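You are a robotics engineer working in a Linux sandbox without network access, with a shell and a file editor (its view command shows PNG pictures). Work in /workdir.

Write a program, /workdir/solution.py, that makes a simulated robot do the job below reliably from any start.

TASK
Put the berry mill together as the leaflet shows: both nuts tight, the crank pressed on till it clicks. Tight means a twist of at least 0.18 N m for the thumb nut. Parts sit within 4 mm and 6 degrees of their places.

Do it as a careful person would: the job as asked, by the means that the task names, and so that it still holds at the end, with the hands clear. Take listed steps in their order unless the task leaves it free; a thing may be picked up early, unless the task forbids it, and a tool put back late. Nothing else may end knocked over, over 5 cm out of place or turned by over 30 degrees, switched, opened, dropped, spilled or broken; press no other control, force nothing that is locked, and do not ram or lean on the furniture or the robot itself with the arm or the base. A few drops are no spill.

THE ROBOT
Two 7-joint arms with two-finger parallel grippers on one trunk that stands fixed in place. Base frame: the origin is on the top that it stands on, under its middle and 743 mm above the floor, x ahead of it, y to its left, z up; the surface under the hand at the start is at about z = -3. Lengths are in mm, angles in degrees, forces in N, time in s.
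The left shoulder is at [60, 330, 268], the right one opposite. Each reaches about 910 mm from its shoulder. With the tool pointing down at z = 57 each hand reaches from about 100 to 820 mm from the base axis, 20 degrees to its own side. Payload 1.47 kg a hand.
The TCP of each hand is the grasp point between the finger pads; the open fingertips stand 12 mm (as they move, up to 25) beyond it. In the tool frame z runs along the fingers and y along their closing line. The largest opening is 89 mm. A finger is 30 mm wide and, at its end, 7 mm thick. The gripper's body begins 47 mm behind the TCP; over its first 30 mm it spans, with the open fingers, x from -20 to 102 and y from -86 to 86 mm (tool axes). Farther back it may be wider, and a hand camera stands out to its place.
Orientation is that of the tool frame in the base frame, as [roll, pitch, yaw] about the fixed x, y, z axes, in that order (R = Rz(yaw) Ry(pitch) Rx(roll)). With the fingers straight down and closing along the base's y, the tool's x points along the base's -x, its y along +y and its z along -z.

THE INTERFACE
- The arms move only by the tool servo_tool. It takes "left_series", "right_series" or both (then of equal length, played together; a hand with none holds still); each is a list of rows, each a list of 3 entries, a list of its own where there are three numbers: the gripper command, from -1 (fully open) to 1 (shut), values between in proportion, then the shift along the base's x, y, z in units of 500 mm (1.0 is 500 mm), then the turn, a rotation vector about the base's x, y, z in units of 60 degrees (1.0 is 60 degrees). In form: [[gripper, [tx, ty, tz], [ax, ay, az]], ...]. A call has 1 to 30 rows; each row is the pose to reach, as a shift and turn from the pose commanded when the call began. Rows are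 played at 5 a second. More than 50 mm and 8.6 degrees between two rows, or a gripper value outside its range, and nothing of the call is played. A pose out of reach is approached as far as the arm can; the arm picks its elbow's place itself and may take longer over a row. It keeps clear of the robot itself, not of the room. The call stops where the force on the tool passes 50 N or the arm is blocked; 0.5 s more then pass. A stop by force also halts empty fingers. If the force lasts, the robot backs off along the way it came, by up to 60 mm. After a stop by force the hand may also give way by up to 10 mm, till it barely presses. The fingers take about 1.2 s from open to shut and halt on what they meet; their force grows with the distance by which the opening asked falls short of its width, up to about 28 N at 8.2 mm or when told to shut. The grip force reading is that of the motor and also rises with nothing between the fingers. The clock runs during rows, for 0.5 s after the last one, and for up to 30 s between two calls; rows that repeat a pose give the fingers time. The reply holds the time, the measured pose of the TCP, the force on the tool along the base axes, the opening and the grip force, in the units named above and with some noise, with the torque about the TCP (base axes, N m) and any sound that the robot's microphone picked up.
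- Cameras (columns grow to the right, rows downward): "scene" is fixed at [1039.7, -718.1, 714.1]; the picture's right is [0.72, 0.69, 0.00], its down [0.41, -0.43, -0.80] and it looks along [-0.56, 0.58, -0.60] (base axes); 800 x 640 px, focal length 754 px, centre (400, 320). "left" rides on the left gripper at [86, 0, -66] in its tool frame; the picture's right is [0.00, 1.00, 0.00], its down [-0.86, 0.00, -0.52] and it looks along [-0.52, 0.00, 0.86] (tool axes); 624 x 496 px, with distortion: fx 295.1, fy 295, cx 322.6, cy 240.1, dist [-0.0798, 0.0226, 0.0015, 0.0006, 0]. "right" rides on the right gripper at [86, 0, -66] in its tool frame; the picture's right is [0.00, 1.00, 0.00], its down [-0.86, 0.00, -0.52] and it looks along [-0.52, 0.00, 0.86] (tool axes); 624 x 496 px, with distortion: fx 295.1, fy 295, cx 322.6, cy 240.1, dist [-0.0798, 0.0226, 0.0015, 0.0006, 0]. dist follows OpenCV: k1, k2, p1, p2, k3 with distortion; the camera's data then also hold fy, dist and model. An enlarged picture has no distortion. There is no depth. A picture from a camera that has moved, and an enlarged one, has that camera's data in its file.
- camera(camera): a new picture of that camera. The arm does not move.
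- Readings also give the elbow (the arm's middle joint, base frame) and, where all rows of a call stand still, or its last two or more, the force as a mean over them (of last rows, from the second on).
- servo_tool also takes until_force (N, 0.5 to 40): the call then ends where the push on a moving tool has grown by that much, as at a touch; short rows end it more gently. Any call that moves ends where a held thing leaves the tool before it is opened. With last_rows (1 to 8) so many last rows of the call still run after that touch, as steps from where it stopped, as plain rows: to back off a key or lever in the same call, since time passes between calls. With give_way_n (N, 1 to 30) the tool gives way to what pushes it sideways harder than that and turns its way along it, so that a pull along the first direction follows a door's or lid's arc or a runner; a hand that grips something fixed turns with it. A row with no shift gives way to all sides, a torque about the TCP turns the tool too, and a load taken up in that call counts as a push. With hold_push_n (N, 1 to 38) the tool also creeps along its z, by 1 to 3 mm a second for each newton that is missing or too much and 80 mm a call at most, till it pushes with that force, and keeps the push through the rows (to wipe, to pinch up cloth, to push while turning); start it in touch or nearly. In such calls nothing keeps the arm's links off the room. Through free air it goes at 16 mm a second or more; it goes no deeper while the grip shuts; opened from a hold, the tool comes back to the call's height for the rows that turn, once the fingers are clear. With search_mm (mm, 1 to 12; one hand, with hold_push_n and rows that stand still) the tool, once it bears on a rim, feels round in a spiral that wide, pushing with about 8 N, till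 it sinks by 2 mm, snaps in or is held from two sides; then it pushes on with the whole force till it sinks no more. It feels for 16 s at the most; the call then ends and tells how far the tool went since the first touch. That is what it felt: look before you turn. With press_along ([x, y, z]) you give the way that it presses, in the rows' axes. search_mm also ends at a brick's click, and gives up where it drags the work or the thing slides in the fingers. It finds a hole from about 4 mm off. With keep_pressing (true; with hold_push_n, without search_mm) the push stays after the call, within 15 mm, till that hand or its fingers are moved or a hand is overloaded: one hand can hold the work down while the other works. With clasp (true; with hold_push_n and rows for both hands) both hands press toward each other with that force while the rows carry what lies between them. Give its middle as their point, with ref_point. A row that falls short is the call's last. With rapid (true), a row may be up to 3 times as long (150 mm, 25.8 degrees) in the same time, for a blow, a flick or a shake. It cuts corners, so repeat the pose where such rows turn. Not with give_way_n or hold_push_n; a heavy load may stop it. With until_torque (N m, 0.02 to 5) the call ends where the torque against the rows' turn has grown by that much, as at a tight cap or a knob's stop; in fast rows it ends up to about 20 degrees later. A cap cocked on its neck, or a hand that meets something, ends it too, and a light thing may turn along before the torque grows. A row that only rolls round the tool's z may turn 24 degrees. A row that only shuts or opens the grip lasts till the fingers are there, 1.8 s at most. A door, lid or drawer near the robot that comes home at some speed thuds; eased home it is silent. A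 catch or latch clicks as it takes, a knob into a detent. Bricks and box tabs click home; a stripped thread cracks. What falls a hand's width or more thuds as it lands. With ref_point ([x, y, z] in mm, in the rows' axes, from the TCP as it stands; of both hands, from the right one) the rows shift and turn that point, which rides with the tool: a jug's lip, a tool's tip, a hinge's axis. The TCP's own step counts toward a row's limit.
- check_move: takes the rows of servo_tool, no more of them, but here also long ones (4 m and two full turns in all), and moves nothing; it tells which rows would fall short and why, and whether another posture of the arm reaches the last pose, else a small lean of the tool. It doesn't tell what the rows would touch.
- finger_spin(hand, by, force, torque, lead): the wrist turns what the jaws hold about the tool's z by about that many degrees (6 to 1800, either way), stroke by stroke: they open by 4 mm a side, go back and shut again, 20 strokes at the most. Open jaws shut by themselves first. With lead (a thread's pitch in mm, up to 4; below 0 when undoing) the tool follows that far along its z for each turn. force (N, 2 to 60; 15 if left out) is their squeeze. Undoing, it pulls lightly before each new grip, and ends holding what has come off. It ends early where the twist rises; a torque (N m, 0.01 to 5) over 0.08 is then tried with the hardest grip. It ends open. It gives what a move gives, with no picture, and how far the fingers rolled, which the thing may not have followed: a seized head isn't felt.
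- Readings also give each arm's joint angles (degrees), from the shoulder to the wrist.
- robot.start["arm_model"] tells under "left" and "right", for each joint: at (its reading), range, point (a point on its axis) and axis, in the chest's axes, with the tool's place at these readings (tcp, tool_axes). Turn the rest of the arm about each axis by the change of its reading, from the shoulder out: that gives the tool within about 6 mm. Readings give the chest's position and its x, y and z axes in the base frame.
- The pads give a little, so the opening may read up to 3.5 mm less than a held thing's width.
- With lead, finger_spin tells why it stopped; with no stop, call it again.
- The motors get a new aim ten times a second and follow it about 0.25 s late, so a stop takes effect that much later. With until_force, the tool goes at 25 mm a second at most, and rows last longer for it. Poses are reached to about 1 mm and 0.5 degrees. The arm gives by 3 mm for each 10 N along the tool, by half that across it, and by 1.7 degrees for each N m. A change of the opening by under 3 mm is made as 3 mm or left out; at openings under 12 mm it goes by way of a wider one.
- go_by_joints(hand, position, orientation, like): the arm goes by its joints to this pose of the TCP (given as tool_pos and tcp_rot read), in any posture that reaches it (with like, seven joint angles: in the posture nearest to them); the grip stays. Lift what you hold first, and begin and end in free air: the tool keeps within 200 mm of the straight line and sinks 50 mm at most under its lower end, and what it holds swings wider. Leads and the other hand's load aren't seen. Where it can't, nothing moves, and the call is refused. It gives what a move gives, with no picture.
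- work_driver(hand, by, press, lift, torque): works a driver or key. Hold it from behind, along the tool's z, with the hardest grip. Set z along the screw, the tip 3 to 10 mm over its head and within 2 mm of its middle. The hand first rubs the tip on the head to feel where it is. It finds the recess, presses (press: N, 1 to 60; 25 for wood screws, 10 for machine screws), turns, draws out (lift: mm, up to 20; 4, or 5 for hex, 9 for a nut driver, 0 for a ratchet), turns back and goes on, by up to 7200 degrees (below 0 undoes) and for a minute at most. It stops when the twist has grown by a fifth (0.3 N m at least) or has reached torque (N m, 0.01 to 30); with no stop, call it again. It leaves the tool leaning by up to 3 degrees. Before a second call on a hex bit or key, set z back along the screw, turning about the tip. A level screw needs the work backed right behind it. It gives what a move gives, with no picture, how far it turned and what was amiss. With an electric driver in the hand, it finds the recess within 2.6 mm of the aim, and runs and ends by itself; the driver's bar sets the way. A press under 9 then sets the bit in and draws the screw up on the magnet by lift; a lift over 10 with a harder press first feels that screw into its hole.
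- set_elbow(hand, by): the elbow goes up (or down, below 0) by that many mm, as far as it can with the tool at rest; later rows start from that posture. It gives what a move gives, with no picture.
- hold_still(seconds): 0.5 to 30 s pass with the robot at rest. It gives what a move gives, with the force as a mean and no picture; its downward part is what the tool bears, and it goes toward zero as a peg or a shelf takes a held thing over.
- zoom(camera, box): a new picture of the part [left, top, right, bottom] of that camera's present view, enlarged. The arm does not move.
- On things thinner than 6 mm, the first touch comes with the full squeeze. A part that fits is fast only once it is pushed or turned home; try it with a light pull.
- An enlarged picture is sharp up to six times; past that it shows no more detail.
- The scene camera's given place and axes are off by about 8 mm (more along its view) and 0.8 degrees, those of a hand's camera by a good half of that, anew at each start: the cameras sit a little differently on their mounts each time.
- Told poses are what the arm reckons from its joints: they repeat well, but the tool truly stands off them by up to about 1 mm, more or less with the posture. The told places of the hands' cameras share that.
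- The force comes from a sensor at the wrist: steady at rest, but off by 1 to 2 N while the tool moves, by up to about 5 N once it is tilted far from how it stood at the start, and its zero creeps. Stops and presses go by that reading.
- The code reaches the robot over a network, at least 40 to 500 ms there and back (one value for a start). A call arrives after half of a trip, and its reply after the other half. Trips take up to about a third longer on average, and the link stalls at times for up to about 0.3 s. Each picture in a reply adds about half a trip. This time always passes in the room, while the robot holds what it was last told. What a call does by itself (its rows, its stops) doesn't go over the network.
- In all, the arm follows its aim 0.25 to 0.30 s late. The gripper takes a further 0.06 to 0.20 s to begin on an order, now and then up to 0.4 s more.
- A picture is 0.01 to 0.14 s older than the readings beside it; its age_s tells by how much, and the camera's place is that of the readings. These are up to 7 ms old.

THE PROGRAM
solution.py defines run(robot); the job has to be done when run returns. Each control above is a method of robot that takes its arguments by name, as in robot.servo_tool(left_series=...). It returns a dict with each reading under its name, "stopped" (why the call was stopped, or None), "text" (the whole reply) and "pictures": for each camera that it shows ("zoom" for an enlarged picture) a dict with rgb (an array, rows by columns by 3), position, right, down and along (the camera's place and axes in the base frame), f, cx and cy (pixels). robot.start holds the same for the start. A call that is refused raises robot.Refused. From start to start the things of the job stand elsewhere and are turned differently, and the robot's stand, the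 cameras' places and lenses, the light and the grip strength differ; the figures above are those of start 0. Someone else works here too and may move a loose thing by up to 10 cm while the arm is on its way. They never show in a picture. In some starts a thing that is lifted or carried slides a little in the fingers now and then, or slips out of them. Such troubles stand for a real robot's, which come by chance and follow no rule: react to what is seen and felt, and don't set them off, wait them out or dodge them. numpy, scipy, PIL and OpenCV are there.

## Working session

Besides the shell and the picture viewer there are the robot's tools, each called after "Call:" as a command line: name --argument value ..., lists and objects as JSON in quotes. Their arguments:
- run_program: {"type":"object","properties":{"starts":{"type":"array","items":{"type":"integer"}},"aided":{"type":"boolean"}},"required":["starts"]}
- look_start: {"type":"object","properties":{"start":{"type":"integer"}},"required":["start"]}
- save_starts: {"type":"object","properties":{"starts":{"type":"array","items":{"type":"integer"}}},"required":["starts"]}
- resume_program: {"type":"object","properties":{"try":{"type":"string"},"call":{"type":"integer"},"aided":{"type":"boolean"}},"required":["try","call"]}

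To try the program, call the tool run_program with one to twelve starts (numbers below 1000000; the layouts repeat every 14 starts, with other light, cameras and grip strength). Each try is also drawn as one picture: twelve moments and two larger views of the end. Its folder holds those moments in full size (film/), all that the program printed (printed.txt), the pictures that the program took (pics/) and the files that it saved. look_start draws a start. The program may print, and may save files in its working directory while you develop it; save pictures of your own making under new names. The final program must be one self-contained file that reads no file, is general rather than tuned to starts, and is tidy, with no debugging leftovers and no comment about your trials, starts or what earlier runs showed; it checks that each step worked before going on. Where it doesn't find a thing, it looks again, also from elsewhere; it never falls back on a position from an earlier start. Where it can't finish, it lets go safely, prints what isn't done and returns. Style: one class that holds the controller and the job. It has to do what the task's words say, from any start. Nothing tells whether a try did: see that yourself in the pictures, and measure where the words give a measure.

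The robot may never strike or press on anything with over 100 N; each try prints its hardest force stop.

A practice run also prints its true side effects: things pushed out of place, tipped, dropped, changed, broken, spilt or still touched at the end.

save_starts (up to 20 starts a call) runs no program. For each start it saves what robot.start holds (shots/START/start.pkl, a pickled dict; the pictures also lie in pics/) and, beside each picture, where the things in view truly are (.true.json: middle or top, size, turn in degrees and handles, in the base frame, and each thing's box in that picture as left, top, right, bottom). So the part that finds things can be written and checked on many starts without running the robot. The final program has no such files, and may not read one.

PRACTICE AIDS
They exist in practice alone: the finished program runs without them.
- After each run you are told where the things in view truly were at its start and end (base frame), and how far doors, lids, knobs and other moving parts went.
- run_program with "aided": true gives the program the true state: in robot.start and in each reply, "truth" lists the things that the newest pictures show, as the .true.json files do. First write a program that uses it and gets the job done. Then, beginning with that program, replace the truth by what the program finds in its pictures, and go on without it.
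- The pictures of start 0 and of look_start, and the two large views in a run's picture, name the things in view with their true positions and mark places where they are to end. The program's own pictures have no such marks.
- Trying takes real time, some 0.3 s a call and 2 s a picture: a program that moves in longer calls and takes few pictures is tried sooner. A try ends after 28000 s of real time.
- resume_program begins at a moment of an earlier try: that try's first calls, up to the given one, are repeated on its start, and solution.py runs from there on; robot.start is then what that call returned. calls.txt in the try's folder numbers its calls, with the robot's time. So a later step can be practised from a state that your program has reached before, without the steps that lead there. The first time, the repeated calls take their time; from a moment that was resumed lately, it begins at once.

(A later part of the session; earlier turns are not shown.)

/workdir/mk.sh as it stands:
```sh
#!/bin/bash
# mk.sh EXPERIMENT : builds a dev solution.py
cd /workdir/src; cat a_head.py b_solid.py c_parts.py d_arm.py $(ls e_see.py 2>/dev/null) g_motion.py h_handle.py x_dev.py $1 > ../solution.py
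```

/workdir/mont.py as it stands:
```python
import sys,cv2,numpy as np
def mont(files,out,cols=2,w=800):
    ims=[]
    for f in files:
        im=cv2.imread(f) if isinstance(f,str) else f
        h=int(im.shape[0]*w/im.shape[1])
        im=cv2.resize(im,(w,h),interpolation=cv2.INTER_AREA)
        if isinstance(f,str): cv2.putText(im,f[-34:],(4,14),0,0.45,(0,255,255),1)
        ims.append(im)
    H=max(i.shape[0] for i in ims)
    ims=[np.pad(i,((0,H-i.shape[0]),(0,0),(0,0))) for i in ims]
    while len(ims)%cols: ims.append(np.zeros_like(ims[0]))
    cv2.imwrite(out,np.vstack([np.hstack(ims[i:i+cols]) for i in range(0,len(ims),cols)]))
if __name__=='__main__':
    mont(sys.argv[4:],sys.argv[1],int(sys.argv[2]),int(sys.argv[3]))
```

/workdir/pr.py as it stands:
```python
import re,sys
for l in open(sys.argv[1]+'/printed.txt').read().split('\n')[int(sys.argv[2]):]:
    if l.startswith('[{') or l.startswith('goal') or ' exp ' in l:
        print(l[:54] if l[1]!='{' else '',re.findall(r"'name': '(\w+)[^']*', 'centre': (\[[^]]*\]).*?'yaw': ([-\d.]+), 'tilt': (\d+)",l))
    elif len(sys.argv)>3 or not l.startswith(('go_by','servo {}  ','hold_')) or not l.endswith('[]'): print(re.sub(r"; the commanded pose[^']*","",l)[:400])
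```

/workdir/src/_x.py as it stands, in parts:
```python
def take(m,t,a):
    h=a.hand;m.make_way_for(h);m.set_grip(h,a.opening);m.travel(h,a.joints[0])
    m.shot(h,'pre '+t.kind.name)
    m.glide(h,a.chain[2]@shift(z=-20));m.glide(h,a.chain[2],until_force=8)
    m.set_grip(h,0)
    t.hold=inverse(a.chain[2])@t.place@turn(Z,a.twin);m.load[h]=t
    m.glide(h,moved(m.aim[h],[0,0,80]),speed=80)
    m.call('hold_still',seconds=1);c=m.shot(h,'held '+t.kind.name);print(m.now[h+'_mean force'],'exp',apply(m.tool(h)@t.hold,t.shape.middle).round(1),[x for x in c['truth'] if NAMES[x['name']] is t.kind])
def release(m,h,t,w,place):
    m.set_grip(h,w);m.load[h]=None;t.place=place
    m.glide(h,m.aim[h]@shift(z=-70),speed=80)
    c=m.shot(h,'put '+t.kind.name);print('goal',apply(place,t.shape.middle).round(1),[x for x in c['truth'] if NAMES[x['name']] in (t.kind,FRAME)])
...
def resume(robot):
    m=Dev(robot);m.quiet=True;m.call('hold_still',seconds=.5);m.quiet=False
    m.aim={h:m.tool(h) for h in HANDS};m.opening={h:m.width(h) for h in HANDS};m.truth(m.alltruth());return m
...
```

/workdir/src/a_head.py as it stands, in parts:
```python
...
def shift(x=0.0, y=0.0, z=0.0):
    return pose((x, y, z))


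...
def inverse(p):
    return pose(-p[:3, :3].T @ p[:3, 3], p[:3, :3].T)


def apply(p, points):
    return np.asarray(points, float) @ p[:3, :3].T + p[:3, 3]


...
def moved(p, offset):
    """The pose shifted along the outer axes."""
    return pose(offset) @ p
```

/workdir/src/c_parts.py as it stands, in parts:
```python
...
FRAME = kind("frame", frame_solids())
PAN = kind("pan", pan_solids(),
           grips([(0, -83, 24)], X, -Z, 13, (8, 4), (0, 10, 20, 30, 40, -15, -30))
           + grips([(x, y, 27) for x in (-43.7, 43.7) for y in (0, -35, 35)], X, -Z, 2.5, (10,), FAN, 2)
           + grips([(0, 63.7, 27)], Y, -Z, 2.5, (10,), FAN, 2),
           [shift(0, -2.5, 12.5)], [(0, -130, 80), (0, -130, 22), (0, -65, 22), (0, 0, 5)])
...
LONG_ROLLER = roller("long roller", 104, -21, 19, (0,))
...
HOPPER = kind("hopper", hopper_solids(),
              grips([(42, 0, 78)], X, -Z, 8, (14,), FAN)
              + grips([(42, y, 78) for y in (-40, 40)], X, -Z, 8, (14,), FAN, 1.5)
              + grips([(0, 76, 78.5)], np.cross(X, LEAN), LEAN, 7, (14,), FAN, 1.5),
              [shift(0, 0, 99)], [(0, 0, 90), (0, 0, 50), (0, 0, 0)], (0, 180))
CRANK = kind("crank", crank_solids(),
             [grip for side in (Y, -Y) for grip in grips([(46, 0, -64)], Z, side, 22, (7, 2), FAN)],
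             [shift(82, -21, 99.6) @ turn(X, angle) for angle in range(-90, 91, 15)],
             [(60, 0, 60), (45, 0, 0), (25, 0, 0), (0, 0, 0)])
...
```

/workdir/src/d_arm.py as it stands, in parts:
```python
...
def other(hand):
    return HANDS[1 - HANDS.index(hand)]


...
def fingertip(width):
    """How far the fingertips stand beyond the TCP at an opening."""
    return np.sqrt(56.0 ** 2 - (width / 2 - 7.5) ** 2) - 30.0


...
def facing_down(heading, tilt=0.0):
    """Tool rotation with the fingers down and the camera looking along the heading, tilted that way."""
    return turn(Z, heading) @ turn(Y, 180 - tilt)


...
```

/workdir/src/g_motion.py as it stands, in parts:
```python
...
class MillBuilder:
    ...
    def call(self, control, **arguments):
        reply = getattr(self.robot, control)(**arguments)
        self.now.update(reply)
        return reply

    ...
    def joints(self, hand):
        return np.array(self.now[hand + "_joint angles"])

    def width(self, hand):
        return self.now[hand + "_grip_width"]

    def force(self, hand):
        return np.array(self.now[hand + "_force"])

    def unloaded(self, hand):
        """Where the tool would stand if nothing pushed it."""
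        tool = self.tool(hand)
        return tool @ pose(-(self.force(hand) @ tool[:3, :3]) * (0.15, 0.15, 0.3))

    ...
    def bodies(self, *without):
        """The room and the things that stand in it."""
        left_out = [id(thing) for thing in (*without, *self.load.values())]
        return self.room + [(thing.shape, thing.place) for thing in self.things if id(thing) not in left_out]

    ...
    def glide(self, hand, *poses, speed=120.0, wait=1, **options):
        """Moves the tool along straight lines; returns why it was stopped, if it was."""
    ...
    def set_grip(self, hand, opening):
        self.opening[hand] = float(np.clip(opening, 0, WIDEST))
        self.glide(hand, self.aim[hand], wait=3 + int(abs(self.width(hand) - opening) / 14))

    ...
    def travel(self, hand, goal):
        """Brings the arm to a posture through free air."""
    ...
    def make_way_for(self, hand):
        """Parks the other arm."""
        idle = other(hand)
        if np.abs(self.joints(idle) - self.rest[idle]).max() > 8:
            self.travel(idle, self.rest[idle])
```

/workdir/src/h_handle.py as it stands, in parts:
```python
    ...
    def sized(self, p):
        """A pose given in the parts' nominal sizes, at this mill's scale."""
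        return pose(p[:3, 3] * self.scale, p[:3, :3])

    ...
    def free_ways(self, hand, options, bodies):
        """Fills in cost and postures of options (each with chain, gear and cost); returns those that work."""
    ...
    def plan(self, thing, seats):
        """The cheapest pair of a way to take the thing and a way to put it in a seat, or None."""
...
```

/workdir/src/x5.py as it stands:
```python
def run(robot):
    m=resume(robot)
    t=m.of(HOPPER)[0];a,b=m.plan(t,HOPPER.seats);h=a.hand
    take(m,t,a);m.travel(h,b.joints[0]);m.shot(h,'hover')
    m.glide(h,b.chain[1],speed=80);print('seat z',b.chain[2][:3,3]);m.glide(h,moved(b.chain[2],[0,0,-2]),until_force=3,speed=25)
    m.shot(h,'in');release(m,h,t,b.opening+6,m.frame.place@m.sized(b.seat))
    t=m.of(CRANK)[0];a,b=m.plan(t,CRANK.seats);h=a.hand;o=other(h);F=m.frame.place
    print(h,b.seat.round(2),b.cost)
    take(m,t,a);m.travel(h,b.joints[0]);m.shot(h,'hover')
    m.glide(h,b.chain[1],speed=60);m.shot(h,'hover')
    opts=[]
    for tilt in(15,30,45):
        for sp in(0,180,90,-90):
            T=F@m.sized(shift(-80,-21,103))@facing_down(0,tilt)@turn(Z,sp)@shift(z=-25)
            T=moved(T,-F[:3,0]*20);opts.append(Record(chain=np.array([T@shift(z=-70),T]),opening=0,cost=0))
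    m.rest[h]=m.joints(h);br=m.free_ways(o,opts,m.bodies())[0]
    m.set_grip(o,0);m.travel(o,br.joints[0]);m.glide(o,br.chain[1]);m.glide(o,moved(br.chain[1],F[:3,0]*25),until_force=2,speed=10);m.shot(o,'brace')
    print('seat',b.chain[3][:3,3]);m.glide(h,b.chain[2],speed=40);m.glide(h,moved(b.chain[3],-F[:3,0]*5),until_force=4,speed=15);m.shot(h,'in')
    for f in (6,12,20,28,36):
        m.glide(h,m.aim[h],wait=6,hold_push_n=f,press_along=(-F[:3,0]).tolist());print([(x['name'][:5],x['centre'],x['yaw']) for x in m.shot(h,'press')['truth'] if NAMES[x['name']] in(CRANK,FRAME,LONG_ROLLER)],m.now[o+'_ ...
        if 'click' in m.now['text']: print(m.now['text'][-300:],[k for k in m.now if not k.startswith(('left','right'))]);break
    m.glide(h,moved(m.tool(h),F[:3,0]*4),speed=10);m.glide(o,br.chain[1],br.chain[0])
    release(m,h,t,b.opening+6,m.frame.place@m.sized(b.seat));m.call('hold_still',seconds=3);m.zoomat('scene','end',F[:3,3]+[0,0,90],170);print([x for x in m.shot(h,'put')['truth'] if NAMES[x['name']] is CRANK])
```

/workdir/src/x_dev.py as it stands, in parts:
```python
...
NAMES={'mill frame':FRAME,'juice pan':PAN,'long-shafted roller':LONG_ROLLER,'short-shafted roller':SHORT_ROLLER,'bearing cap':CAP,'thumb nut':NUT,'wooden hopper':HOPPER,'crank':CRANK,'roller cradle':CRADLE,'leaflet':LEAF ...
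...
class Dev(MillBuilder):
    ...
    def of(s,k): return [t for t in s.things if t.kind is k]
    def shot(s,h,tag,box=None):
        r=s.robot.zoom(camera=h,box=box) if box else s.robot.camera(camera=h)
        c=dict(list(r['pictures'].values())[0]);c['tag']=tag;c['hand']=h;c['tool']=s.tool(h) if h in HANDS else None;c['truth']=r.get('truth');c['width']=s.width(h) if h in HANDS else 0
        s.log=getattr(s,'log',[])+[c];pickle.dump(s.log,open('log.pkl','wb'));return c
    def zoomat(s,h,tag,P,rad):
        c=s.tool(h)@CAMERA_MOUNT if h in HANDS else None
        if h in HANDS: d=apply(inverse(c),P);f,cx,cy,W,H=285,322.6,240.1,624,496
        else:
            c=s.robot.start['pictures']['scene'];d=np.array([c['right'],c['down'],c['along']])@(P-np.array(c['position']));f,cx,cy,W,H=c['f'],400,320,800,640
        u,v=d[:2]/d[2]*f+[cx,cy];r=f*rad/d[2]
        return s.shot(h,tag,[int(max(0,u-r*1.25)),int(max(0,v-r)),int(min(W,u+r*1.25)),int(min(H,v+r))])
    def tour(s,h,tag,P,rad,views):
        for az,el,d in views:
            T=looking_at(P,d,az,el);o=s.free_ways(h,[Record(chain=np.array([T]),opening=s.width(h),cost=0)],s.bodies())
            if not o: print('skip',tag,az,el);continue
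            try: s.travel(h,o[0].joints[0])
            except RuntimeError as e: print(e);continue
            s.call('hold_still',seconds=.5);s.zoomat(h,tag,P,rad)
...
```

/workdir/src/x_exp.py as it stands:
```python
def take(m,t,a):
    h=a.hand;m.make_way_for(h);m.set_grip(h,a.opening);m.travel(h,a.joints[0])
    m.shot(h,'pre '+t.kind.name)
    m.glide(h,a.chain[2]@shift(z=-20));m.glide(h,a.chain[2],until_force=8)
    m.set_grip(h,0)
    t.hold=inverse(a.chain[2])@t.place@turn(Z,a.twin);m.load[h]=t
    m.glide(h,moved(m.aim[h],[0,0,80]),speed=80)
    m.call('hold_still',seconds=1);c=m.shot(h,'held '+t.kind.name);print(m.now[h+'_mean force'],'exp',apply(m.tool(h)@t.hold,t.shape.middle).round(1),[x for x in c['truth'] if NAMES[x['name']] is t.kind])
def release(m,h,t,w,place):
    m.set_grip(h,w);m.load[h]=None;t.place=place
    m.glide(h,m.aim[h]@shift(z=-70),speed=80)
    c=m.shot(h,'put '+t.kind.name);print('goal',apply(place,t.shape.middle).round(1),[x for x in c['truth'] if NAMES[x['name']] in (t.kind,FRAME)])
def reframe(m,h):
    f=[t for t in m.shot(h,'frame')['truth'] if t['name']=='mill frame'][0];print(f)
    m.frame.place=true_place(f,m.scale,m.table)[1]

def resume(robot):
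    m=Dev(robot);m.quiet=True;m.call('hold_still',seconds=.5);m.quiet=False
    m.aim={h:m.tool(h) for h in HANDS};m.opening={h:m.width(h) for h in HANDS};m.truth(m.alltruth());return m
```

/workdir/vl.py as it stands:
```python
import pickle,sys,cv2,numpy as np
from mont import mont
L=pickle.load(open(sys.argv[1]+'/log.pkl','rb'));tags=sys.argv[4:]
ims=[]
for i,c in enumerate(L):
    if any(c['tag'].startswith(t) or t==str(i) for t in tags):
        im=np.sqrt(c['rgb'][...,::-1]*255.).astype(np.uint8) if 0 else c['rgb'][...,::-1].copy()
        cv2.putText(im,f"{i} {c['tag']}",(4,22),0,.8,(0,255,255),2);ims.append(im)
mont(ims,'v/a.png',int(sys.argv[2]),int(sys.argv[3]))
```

Call:
resume_program --try "015_start12" --call 200 --aided true

```text
start 12: the program ran to its end; ended at 669 s after 24 calls; force stops 0; side effects: none; picture: runs/016_start12/film.png
truly, at the start (base frame, mm): mill frame middle [355.0, -199.0, 62.0], turned -85.0 degrees; juice pan middle [469.0, -398.0, 12.0], turned -15.0 degrees; long-shafted roller middle [122.0, -81.0, 21.0], turned -158.0 degrees; short-shafted roller middle [180.0, -41.0, 21.0], turned -158.0 degrees; bearing cap middle [23.0, 148.0, 8.0], turned -62.0 degrees; bearing cap middle [320.0, 16.0, 8.0], turned -128.0 degrees; wooden hopper middle [604.0, -566.0, 38.0], turned -135.0 degrees; thumb nut middle [276.0, 97.0, 3.0], turned -115.0 degrees; thumb nut middle [363.0, 49.0, 3.0], turned 78.0 degrees; crank middle [693.0, -88.0, 5.0], turned -60.0 degrees; leaflet middle [505.0, 165.0, 128.0], turned -39.0 degrees; roller cradle middle [147.0, -55.0, 5.0], turned -68.0 degrees
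truly, at the end (base frame, mm): mill frame middle [402.0, -141.0, 62.0], turned -11.0 degrees; juice pan middle [536.0, -347.0, 12.0], turned -14.0 degrees; long-shafted roller middle [410.0, -163.0, 90.0], turned -101.0 degrees; short-shafted roller middle [407.0, -123.0, 90.0], turned -101.0 degrees; bearing cap middle [345.0, -129.0, 109.0], turned -11.0 degrees; bearing cap middle [460.0, -153.0, 109.0], turned 169.0 degrees; wooden hopper middle [604.0, -566.0, 38.0], turned -135.0 degrees; thumb nut middle [344.0, -130.0, 130.0], turned 42.0 degrees; thumb nut middle [460.0, -153.0, 130.0], turned 50.0 degrees; crank middle [613.0, -203.0, 5.0], turned 115.0 degrees; leaflet middle [505.0, 165.0, 128.0], turned -39.0 degrees; roller cradle middle [148.0, -55.0, 5.0], turned -68.0 degrees
, 114, 0, 56, 26] []
servo {}  r [544.2, -186.1, 106.5] [179.9, 0.0, -10.0] F [0.0, -0.7, -0.1] M [0.11, 0.0, -0.01] w 0.0 20.5 q [19, 16, -3, 118, 1, 46, 26] []
servo {'until_force': 2} STOP r [524.0, -182.6, 106.9] [179.9, 0.0, -10.0] F [0.5, -0.3, -0.6] M [0.06, 0.01, -0.01] w 0.0 20.7 q [20, 13, -2, 123, 1, 45, 27] ["stopped in row 13 (right hand): the force on the tool changed by as much as was asked; the commanded pose now lies on the row's line, as far along as the tool got"]
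x 102.1006047166093
servo {'hold_push_n': 5, 'press_along': [-1, 0, 0]}  r [524.1, -182.8, 107.4] [180.0, -0.3, -10.1] F [4.9, -1.0, -0.6] M [0.04, -0.07, -0.01] w 0.0 22.1 q [20, 12, -2, 123, 0, 44, 28] []
x 101.53693360766391
[('mill ', [417.0, -144.0, 62.0], -10.0, 0), ('long-', [426.0, -166.0, 90.0], -99.0, 90), ('crank', [613.0, -203.0, 5.0], 115.0, 90)]
servo {'hold_push_n': 9, 'press_along': [-1, 0, 0]}  r [523.9, -183.0, 108.1] [-179.9, -0.7, -10.2] F [9.1, -1.2, -0.2] M [-0.02, -0.15, -0.01] w 0.0 21.6 q [20, 12, -2, 123, 0, 44, 28] []
x 100.70751058982417
[('mill ', [417.0, -144.0, 62.0], -10.0, 0), ('long-', [426.0, -166.0, 91.0], -98.0, 90), ('crank', [613.0, -203.0, 5.0], 115.0, 90)]
servo {'hold_push_n': 13, 'press_along': [-1, 0, 0]}  r [523.6, -183.2, 108.7] [-179.9, -1.0, -10.2] F [13.0, -1.0, -3.7] M [-0.04, -0.26, -0.03] w 0.0 21.4 q [20, 12, -2, 124, 0, 44, 28] []
x 99.82190096380249
[('mill ', [417.0, -144.0, 62.0], -10.0, 0), ('long-', [426.0, -166.0, 91.0], -97.0, 89), ('crank', [613.0, -203.0, 5.0], 115.0, 90)]
servo {'hold_push_n': 17, 'press_along': [-1, 0, 0]}  r [518.5, -183.9, 109.0] [-180.0, -1.0, -10.3] F [13.0, -4.7, -2.3] M [-0.07, -0.26, 0.03] w 0.0 22.5 q [20, 11, -2, 125, 0, 43, 28] []
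x 94.5653782071591
[('mill ', [412.0, -144.0, 62.0], -11.0, 0), ('long-', [421.0, -166.0, 91.0], -97.0, 89), ('crank', [613.0, -203.0, 5.0], 115.0, 90)]
servo {'hold_push_n': 21, 'press_along': [-1, 0, 0]}  r [507.9, -182.1, 109.0] [-179.9, -1.1, -10.4] F [14.9, -4.0, -3.2] M [-0.04, -0.29, 0.0] w 0.0 21.9 q [20, 9, -2, 127, 0, 43, 29] []
x 82.96812955848138
[('mill ', [402.0, -141.0, 62.0], -11.0, 0), ('long-', [410.0, -163.0, 91.0], -98.0, 89), ('crank', [613.0, -203.0, 5.0], 115.0, 90)]
servo {}  r [539.1, -183.3, 173.3] [179.9, 1.1, -9.3] F [0.1, -0.1, -0.3] M [0.02, 0.02, -0.01] w 0.0 20.2 q [19, 10, -2, 114, 1, 57, 26] []
[('mill ', [402.0, -141.0, 62.0], -11.0, 0), ('long-', [410.0, -163.0, 90.0], -101.0, 90), ('crank', [613.0, -203.0, 5.0], 115.0, 90)]
```

```bash
cd /workdir; python pr.py runs/016_start12 0 all | head -6; tail -26 runs/016_start12/calls.txt | head -14; ls runs/016_start12/pics | head; python vl.py runs/016_start12 4 400 z end
```

```text
servo {}  r [566.1, -106.6, 159.1] [-165.1, 0.1, 169.9] F [-0.4, -0.4, -0.2] M [0.04, -0.05, 0.0] w 0.0 20.3 q [24, 27, 5, 92, -15, 72, -135] []
go_by {}  r [543.8, -187.3, 175.2] [179.9, 0.0, -10.1] F [0.0, -0.3, -0.2] M [0.04, -0.01, -0.01] w 0.0 20.0 q [19, 10, -3, 114, 0, 56, 26] []
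servo {}  r [544.2, -186.1, 106.5] [179.9, 0.0, -10.0] F [0.0, -0.7, -0.1] M [0.11, 0.0, -0.01] w 0.0 20.5 q [19, 16, -3, 118, 1, 46, 26] []
servo {'until_force': 2} STOP r [524.0, -182.6, 106.9] [179.9, 0.0, -10.0] F [0.5, -0.3, -0.6] M [0.06, 0.01, -0.01] w 0.0 20.7 q [20, 13, -2, 123, 1, 45, 27] ["stopped in row 13 (right hand): the force on the tool changed by as much as was asked's line, as far along as the tool got"]
x 102.1006047166093
servo {'hold_push_n': 5, 'press_along': [-1, 0, 0]}  r [524.1, -182.8, 107.4] [180.0, -0.3, -10.1] F [4.9, -1.0, -0.6] M [0.04, -0.07, -0.01] w 0.0 22.1 q [20, 12, -2, 123, 0, 44, 28] []
199 640.6 s camera
200 643.3 s hold_still
201 644.4 s hold_still
202 644.5 s camera
203 644.6 s camera
204 644.8 s camera
205 647.3 s servo_tool
206 651.2 s go_by_joints
207 652.7 s servo_tool
208 652.8 s zoom
209 656.0 s servo_tool
210 656.1 s zoom
211 658.0 s servo_tool
212 658.1 s camera
244_scene.json
244_scene.png
245_left.json
245_left.png
246_right.json
246_right.png
250_zoom.json
250_zoom.png
252_zoom.json
252_zoom.png
```

View /workdir/v/a.png

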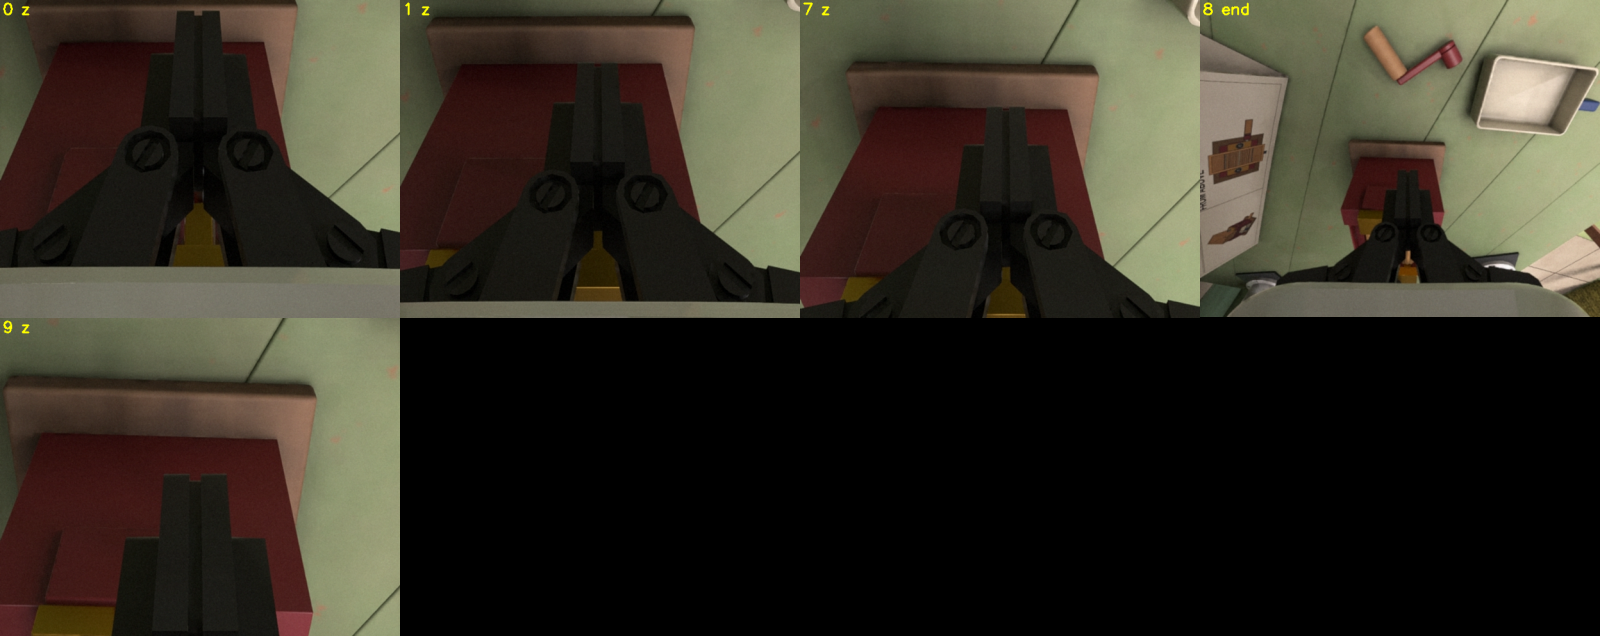

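```bash
cd /workdir; ls runs/016_start12/film; python - <<'E'
import cv2
from mont import mont
import glob
ims=[cv2.imread('runs/016_start12/pics/246_right.png')[60:300,120:420],cv2.imread(sorted(glob.glob('runs/015_start12/pics/*right.png'))[-1])[60:300,120:420],cv2.imread(sorted(glob.glob('runs/015_start12/pics/*right.png'))[-2])[60:300,120:420]]
mont(ims[::-1],'v/a.png',3,500)
E
```

```text
00_606s.png
01_606s.png
02_639s.png
03_639s.png
04_639s.png
05_639s.png
06_644s.png
07_644s.png
08_644s.png
09_644s.png
10_669s.png
11_669s.png
```

View /workdir/v/a.png

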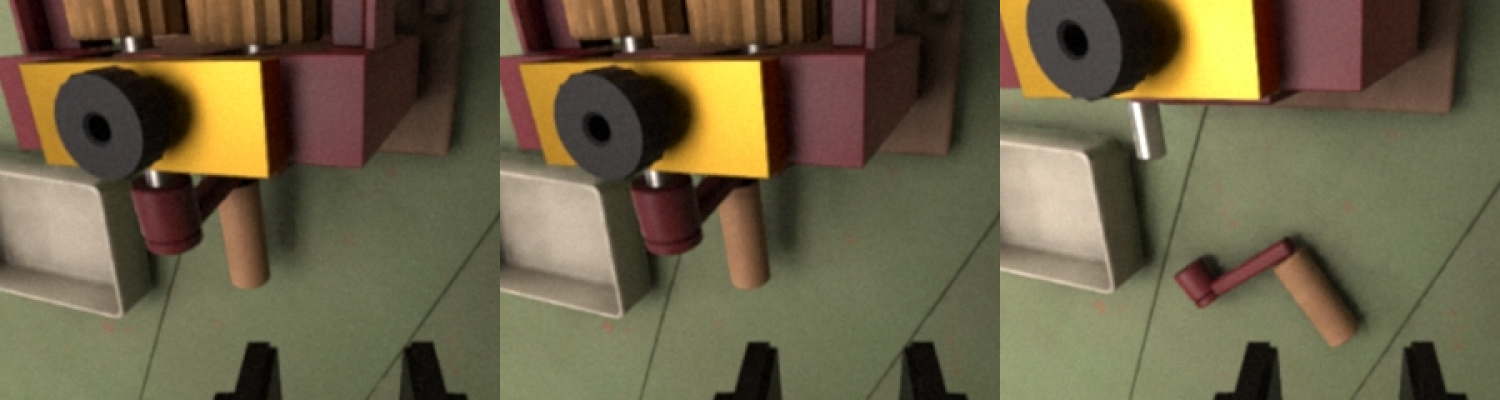

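```bash
cd /workdir
cat > src/x6.py <<'E'
def tr(m,h,tag): print([(x['name'][:5],x['centre'],x['yaw'],x['tilt']) for x in m.shot(h,tag)['truth'] if NAMES[x['name']] in(CRANK,FRAME,LONG_ROLLER)])
def run(robot):
    m=resume(robot)
    t=m.of(CRANK)[0];a,b=m.plan(t,CRANK.seats);h=a.hand;o=other(h);F=m.frame.place
    take(m,t,a);m.travel(h,b.joints[0]);off=np.array([0,0,1.8]);b.chain[:,:3,3]+=off
    m.glide(h,b.chain[1],speed=60)
    m.glide(h,b.chain[2],speed=40);m.glide(h,moved(b.chain[3],-F[:3,0]*5),until_force=2,speed=15);tr(m,h,'in')
    left=(m.unloaded(h)[:3,3]-b.chain[3][:3,3])@F[:3,0];print('left',left);m.zoomat(h,'z',apply(F,[100,-21,95]),50)
    if left>8:
        m.glide(h,m.aim[h],wait=3,hold_push_n=5,search_mm=4,press_along=(-F[:3,0]).tolist());tr(m,h,'search')
        left=(m.unloaded(h)[:3,3]-b.chain[3][:3,3])@F[:3,0];print('left',left);m.zoomat(h,'z',apply(F,[100,-21,95]),50)
    if left>8: return
    release(m,h,t,b.opening+6,m.frame.place@m.sized(shift(82,-21,99.6)));m.call('hold_still',seconds=2);tr(m,h,'rel')
    T=F@m.sized(shift(109,-21,99.6))@shift(15+14,0,-9)@facing_down(180)@shift(z=-fingertip(0))
    br=m.free_ways(h,[Record(chain=np.array([T@shift(z=-70),T]),opening=0,cost=0)],m.bodies())[0]
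    m.set_grip(h,0);m.travel(h,br.joints[0]);m.glide(h,br.chain[1]);m.zoomat(h,'z',apply(F,[100,-21,95]),50)
    T=F@m.sized(shift(-80,-21,99.6))@shift(-15-14,0,-9)@facing_down(0)@shift(z=-fingertip(0));m.rest[h]=m.joints(h)
    b2=m.free_ways(o,[Record(chain=np.array([T@shift(z=-70),T]),opening=0,cost=0)],m.bodies())[0]
    m.set_grip(o,0);m.travel(o,b2.joints[0]);m.glide(o,b2.chain[1]);m.glide(o,moved(b2.chain[1],F[:3,0]*25),until_force=2,speed=10)
    m.glide(h,moved(br.chain[1],-F[:3,0]*25),until_force=2,speed=10);m.zoomat(h,'z',apply(F,[100,-21,95]),50)
    at=lambda:print('x',(apply(inverse(F),m.unloaded(h)[:3,3])[0]-15)/m.scale,(apply(inverse(F),m.unloaded(o)[:3,3])[0]+15)/m.scale,m.force(o))
    at()
    for f in (6,12,18,24,30,36):
        m.glide(h,m.aim[h],wait=5,hold_push_n=f,press_along=(-F[:3,0]).tolist());at();tr(m,h,'p')
        if 'click' in m.now['text']: print(m.now['text'][-300:],{k:v for k,v in m.now.items() if not k.startswith(('left','right','pict','text','truth','arm_m'))});break
    m.zoomat(h,'z',apply(F,[100,-21,95]),50)
    m.glide(h,br.chain[1],br.chain[0]);m.glide(o,b2.chain[1],b2.chain[0]);tr(m,h,'end')
    m.make_way_for(o);m.tour(h,'t',apply(F,[100,-21,80]),70,[(80,45,200),(-100,45,200),(170,60,200)])
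E
sed -i 's/m.rest\[h\]=m.joints(h)$/keep=m.rest[h];m.rest[h]=m.joints(h)/; s/m.make_way_for(o);m.tour/m.rest[h]=keep;m.make_way_for(h);m.tour/' src/x6.py
cat src/x_exp.py src/x6.py > src/_x.py; ./mk.sh _x.py
```

```text
(no output)
```

Call:
resume_program --try "013_start12" --call 171 --aided true

```text
start 12: the program ran to its end; ended at 705 s after 67 calls; force stops 0; side effects: none; picture: runs/017_start12/film.png
truly, at the start (base frame, mm): mill frame middle [355.0, -199.0, 62.0], turned -85.0 degrees; juice pan middle [469.0, -398.0, 12.0], turned -15.0 degrees; long-shafted roller middle [122.0, -81.0, 21.0], turned -158.0 degrees; short-shafted roller middle [180.0, -41.0, 21.0], turned -158.0 degrees; bearing cap middle [23.0, 148.0, 8.0], turned -62.0 degrees; bearing cap middle [320.0, 16.0, 8.0], turned -128.0 degrees; wooden hopper middle [604.0, -566.0, 38.0], turned -135.0 degrees; thumb nut middle [276.0, 97.0, 3.0], turned -115.0 degrees; thumb nut middle [363.0, 49.0, 3.0], turned 78.0 degrees; crank middle [693.0, -88.0, 5.0], turned -60.0 degrees; leaflet middle [505.0, 165.0, 128.0], turned -39.0 degrees; roller cradle middle [147.0, -55.0, 5.0], turned -68.0 degrees
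truly, at the end (base frame, mm): mill frame middle [407.0, -144.0, 62.0], turned -11.0 degrees; juice pan middle [536.0, -347.0, 12.0], turned -14.0 degrees; long-shafted roller middle [416.0, -165.0, 90.0], turned -101.0 degrees; short-shafted roller middle [412.0, -124.0, 90.0], turned -101.0 degrees; bearing cap middle [350.0, -132.0, 109.0], turned -11.0 degrees; bearing cap middle [466.0, -155.0, 109.0], turned 169.0 degrees; wooden hopper middle [604.0, -566.0, 38.0], turned -135.0 degrees; thumb nut middle [349.0, -133.0, 130.0], turned 43.0 degrees; thumb nut middle [465.0, -155.0, 130.0], turned 50.0 degrees; crank middle [520.0, -185.0, 59.0], turned -102.0 degrees; leaflet middle [505.0, 165.0, 128.0], turned -39.0 degrees; roller cradle middle [148.0, -55.0, 5.0], turned -68.0 degrees
413.0, -144.0, 62.0], -11.0, 0), ('long-', [422.0, -166.0, 91.0], -98.0, 89), ('crank', [527.0, -186.0, 62.0], -35.0, 89)]
servo {'hold_push_n': 30, 'press_along': [-1, 0, 0]}  r [520.4, -187.3, 109.6] [-179.7, -1.9, -10.7] F [29.1, -7.4, -6.1] M [-0.1, -0.38, 0.01] w 0.0 21.6 q [20, 10, -2, 126, 0, 42, 28] []
x 94.54881581299584 -86.04016035770495 [-12.3   4.1   2.1]
[('mill ', [410.0, -144.0, 62.0], -11.0, 0), ('long-', [418.0, -166.0, 91.0], -98.0, 89), ('crank', [523.0, -186.0, 62.0], -32.0, 89)]
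servo {'hold_push_n': 36, 'press_along': [-1, 0, 0]}  r [517.3, -186.5, 111.2] [-179.6, -2.4, -10.9] F [34.4, -8.3, -6.7] M [-0.1, -0.57, 0.01] w 0.0 22.2 q [20, 10, -2, 127, -1, 42, 29] []
x 90.32322713571172 -88.76869606778912 [-17.8   7.1   4.4]
[('mill ', [407.0, -144.0, 63.0], -11.0, 0), ('long-', [415.0, -165.0, 92.0], -95.0, 89), ('crank', [520.0, -185.0, 63.0], -16.0, 89)]
servo {}  r [532.2, -181.5, 169.3] [179.6, 2.2, -9.1] F [0.3, -0.5, -0.3] M [0.08, 0.06, -0.01] w 0.0 20.4 q [18, 10, -1, 114, 1, 58, 26] []
servo {}  l [309.6, -145.1, 176.0] [-180.0, 0.0, 170.0] F [0.1, -0.4, -0.6] M [0.04, 0.0, -0.02] w 0.0 22.2 q [59, 16, 4, 106, -1, 58, -127] []
[('mill ', [407.0, -144.0, 62.0], -11.0, 0), ('long-', [416.0, -165.0, 90.0], -101.0, 90), ('crank', [520.0, -185.0, 59.0], -102.0, 90)]
go_by {}  l [292.5, 289.6, 265.9] [179.9, -0.2, -9.9] F [0.3, -0.4, -0.5] M [0.04, 0.03, -0.01] w 0.0 21.6 q [10, -50, 0, 150, 0, 80, 0] []
go_by {}  r [504.6, -223.7, 172.6] [180.0, 13.8, -100.1] F [0.1, -0.1, 0.2] M [0.02, 0.02, -0.01] w 0.0 20.5 q [15, -1, -7, 130, 17, 48, 97] []
hold_ {'seconds': 0.5}  r [504.6, -223.6, 172.9] [180.0, 13.8, -99.9] F [0.0, -0.2, -0.4] M [0.05, 0.01, -0.01] w 0.0 20.4 q [15, -1, -7, 130, 17, 49, 97] []
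go_by {}  r [524.8, -153.0, 272.5] [-173.6, 2.0, -24.1] F [0.0, -0.3, -0.2] M [0.05, 0.01, -0.01] w 0.0 20.5 q [20, 2, -1, 109, 7, 67, 40] []
go_by {}  r [519.2, -140.6, 172.3] [-179.9, 13.7, 80.1] F [0.0, -0.1, -0.6] M [-0.01, 0.02, -0.01] w 0.0 20.5 q [26, 14, 1, 107, -12, 67, -47] []
hold_ {'seconds': 0.5}  r [519.2, -140.6, 172.6] [-180.0, 13.6, 79.9] F [0.1, 0.0, -0.4] M [0.0, 0.03, -0.01] w 0.0 20.4 q [26, 14, 1, 107, -12, 67, -47] []
go_by {}  r [526.9, -185.0, 180.4] [-179.9, -1.3, -10.1] F [-0.1, -0.3, -0.6] M [0.04, 0.01, -0.01] w 0.0 20.2 q [24, 6, -7, 119, 0, 54, 27] []
hold_ {'seconds': 0.5}  r [527.1, -184.3, 180.6] [-179.9, -1.3, -10.0] F [0.5, -0.4, -0.3] M [0.06, 0.09, -0.01] w 0.0 20.2 q [24, 6, -7, 119, 0, 55, 27] []
```

```bash
cd /workdir; python pr.py runs/017_start12 0 all | sed -n '12,50p' | grep -v "^go_by\|^servo {}" | cut -c1-330; python vl.py runs/017_start12 4 400 z t
```

```text
servo {'until_force': 2} STOP r [562.3, -124.2, 93.8] [-165.0, 0.3, 170.3] F [0.6, -0.1, -0.7] M [0.06, -0.01, 0.01] w 20.7 28.1 q [24, 29, 3, 100, -15, 61, -135] ["stopped in row 4 (right hand): the force on the tool changed by as much as was asked's line, as far along as the tool got"]
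[('mill ', [417.0, -144.0, 62.0], -10.0, 0), ('long-', [426.0, -166.0, 90.0], -100.0, 90), ('crank', [554.0, -158.0, 81.0], 80.0, 90)]
left 17.962442467192318
servo {'hold_push_n': 5, 'search_mm': 4, 'press_along': [-1, 0, 0]} STOP r [544.5, -119.3, 98.3] [-164.7, 0.6, 171.2] F [2.1, -0.5, -1.7] M [0.09, -0.08, 0.04] w 20.7 27.8 q [25, 26, 4, 103, -16, 61, -133] ['the right tool went since the first touch: [-17.3, 5.5, 3.8]', 'stopped in row 4 (right hand): it sank and bears again, or
[('mill ', [417.0, -144.0, 62.0], -10.0, 0), ('long-', [426.0, -165.0, 90.0], -99.0, 90), ('crank', [537.0, -153.0, 85.0], 81.0, 90)]
left -0.6533602058979862
goal [ 530.5 -184.3   59. ] [{'name': 'mill frame', 'c [('mill', '[417.0, -144.0, 62.0]', '-10.0', '0'), ('crank', '[537.0, -185.0, 55.0]', '175.0', '97')]
hold_ {'seconds': 2}  r [546.1, -100.8, 165.6] [-164.7, 0.5, 171.2] F [0.0, -0.4, -0.1] M [0.06, 0.01, -0.01] w 30.3 0.0 q [26, 23, 5, 96, -15, 71, -134] []
[('mill ', [417.0, -144.0, 62.0], -10.0, 0), ('long-', [426.0, -165.0, 90.0], -100.0, 90), ('crank', [537.0, -185.0, 55.0], 175.0, 97)]
servo {'until_force': 2} STOP l [323.9, -147.7, 106.3] [-180.0, 0.0, 170.0] F [-0.5, -0.8, -0.6] M [0.06, 0.0, -0.02] w 0.0 21.9 q [59, 22, 2, 108, -1, 49, -128] ["stopped in row 9 (left hand): the force on the tool changed by as much as was asked's line, as far along as the tool got"]
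servo {'until_force': 2} STOP r [538.9, -186.1, 106.4] [179.9, 0.1, -10.0] F [-0.1, -0.2, -0.3] M [0.02, -0.01, -0.01] w 0.0 20.2 q [19, 15, -2, 120, 1, 46, 26] ["stopped in row 5 (right hand): the force on the tool changed by as much as was asked's line, as far along as the tool got"]
x 118.2824154835886 -80.06181038196372 [-0.1 -0.5 -0.5]
servo {'hold_push_n': 6, 'press_along': [-1, 0, 0]}  r [530.0, -185.6, 107.2] [-179.9, -0.5, -10.1] F [6.9, -1.5, -0.1] M [0.08, -0.06, -0.01] w 0.0 22.2 q [19, 13, -2, 122, 0, 44, 27] []
x 107.84050785213199 -80.07463081862026 [ 0.1 -0.5 -0.6]
[('mill ', [417.0, -144.0, 62.0], -10.0, 0), ('long-', [426.0, -165.0, 90.0], -100.0, 90), ('crank', [532.0, -184.0, 59.0], -96.0, 90)]
servo {'hold_push_n': 12, 'press_along': [-1, 0, 0]}  r [529.9, -186.0, 108.0] [-179.9, -0.8, -10.2] F [11.3, -1.5, -0.3] M [-0.01, -0.12, -0.01] w 0.0 21.7 q [19, 13, -2, 122, 0, 44, 27] []
x 107.12498448070248 -80.04078981308824 [-0.1 -0.4 -0.5]
[('mill ', [417.0, -144.0, 62.0], -10.0, 0), ('long-', [426.0, -165.0, 90.0], -99.0, 90), ('crank', [532.0, -184.0, 60.0], -77.0, 90)]
servo {'hold_push_n': 18, 'press_along': [-1, 0, 0]}  r [527.9, -186.2, 108.8] [-179.8, -1.2, -10.4] F [17.0, -2.9, -2.3] M [-0.06, -0.24, 0.0] w 0.0 21.7 q [19, 12, -2, 123, 0, 43, 28] ['heard: snap']
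x 104.15575407805257 -80.63842321684254 [-2.6  0.1 -0.3]
[('mill ', [416.0, -144.0, 62.0], -10.0, 0), ('long-', [425.0, -166.0, 91.0], -98.0, 90), ('crank', [530.0, -185.0, 61.0], -44.0, 90)]
servo {'hold_push_n': 24, 'press_along': [-1, 0, 0]}  r [524.6, -187.2, 109.7] [-179.8, -1.6, -10.6] F [22.3, -5.8, -4.8] M [-0.07, -0.41, 0.0] w 0.0 21.8 q [19, 11, -2, 124, 0, 43, 28] []
x 99.99881150013212 -82.88836964888854 [-6.7  2.   0.8]
[('mill ', [413.0, -144.0, 62.0], -11.0, 0), ('long-', [422.0, -166.0, 91.0], -98.0, 89), ('crank', [527.0, -186.0, 62.0], -35.0, 89)]
servo {'hold_push_n': 30, 'press_along': [-1, 0, 0]}  r [520.4, -187.3, 109.6] [-179.7, -1.9, -10.7] F [29.1, -7.4, -6.1] M [-0.1, -0.38, 0.01] w 0.0 21.6 q [20, 10, -2, 126, 0, 42, 28] []
x 94.54881581299584 -86.04016035770495 [-12.3   4.1   2.1]
[('mill ', [410.0, -144.0, 62.0], -11.0, 0), ('long-', [418.0, -166.0, 91.0], -98.0, 89), ('crank', [523.0, -186.0, 62.0], -32.0, 89)]
servo {'hold_push_n': 36, 'press_along': [-1, 0, 0]}  r [517.3, -186.5, 111.2] [-179.6, -2.4, -10.9] F [34.4, -8.3, -6.7] M [-0.1, -0.57, 0.01] w 0.0 22.2 q [20, 10, -2, 127, -1, 42, 29] []
```

View /workdir/v/a.png

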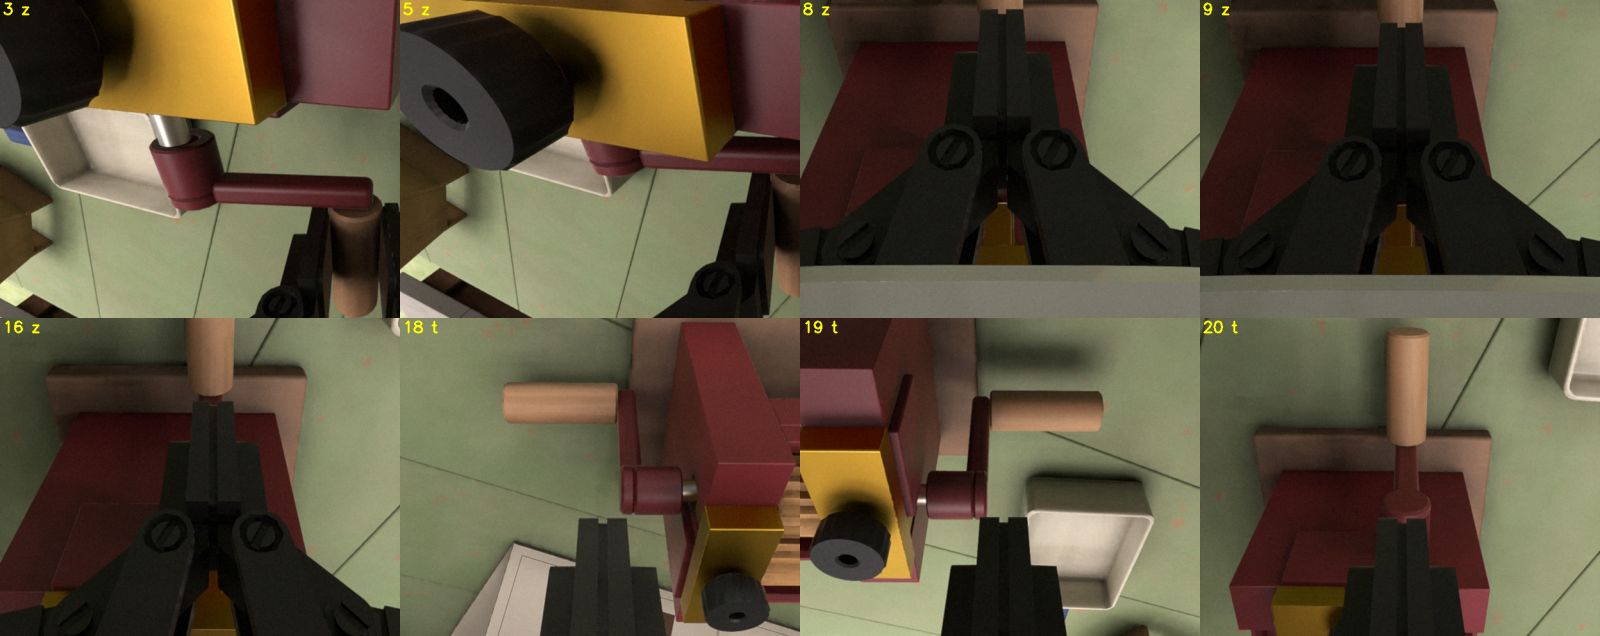

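```bash
cd /workdir
cat > src/x8.py <<'E'
def tr(m,h,tag,*K): print([(x['name'][:5],x['centre'],x['yaw'],x['tilt']) for x in m.shot(h,tag)['truth'] if NAMES[x['name']] in K])
def run(robot):
    m=resume(robot);F=m.frame.place
    t=m.of(PAN)[0];p=m.plan(t,PAN.seats)
    if p:
        a,b=p;h=a.hand;print('grip',a.grip.tips.round(),a.grip.rotation[:,2].round(2))
        take(m,t,a)
        if m.width(h)>1:
            m.travel(h,b.joints[0]);m.shot(h,'hover')
            m.glide(h,b.chain[1],speed=80);m.shot(h,'hover');m.glide(h,b.chain[2],until_force=4);m.glide(h,b.chain[3],until_force=4);m.shot(h,'in')
            m.glide(h,moved(m.aim[h],F[:3,1]*6),until_force=3,speed=10);print(apply(inverse(F),(m.unloaded(h)@t.hold)[:3,3])/m.scale)
            m.glide(h,moved(m.aim[h],-8*Z),until_force=3,speed=10);print(apply(inverse(F),(m.unloaded(h)@t.hold)[:3,3])/m.scale)
            release(m,h,t,b.opening+6,m.frame.place@m.sized(b.seat))
        m.load[h]=None
    t=m.of(HOPPER)[0];p=m.plan(t,HOPPER.seats)
    if p:
        a,b=p;h=a.hand;print('grip',a.grip.tips.round(),a.grip.rotation[:,2].round(2))
        take(m,t,a)
        if m.width(h)>1:
            m.travel(h,b.joints[0]);tr(m,h,'hover',HOPPER)
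            m.glide(h,b.chain[1],speed=80);print('seat z',b.chain[2][:3,3]);m.glide(h,moved(b.chain[2],[0,0,-4]),until_force=3,speed=25)
            m.shot(h,'in');release(m,h,t,b.opening+6,m.frame.place@m.sized(b.seat))
E
cat src/x_exp.py src/x8.py > src/_x.py; ./mk.sh _x.py
```

```text
(no output)
```

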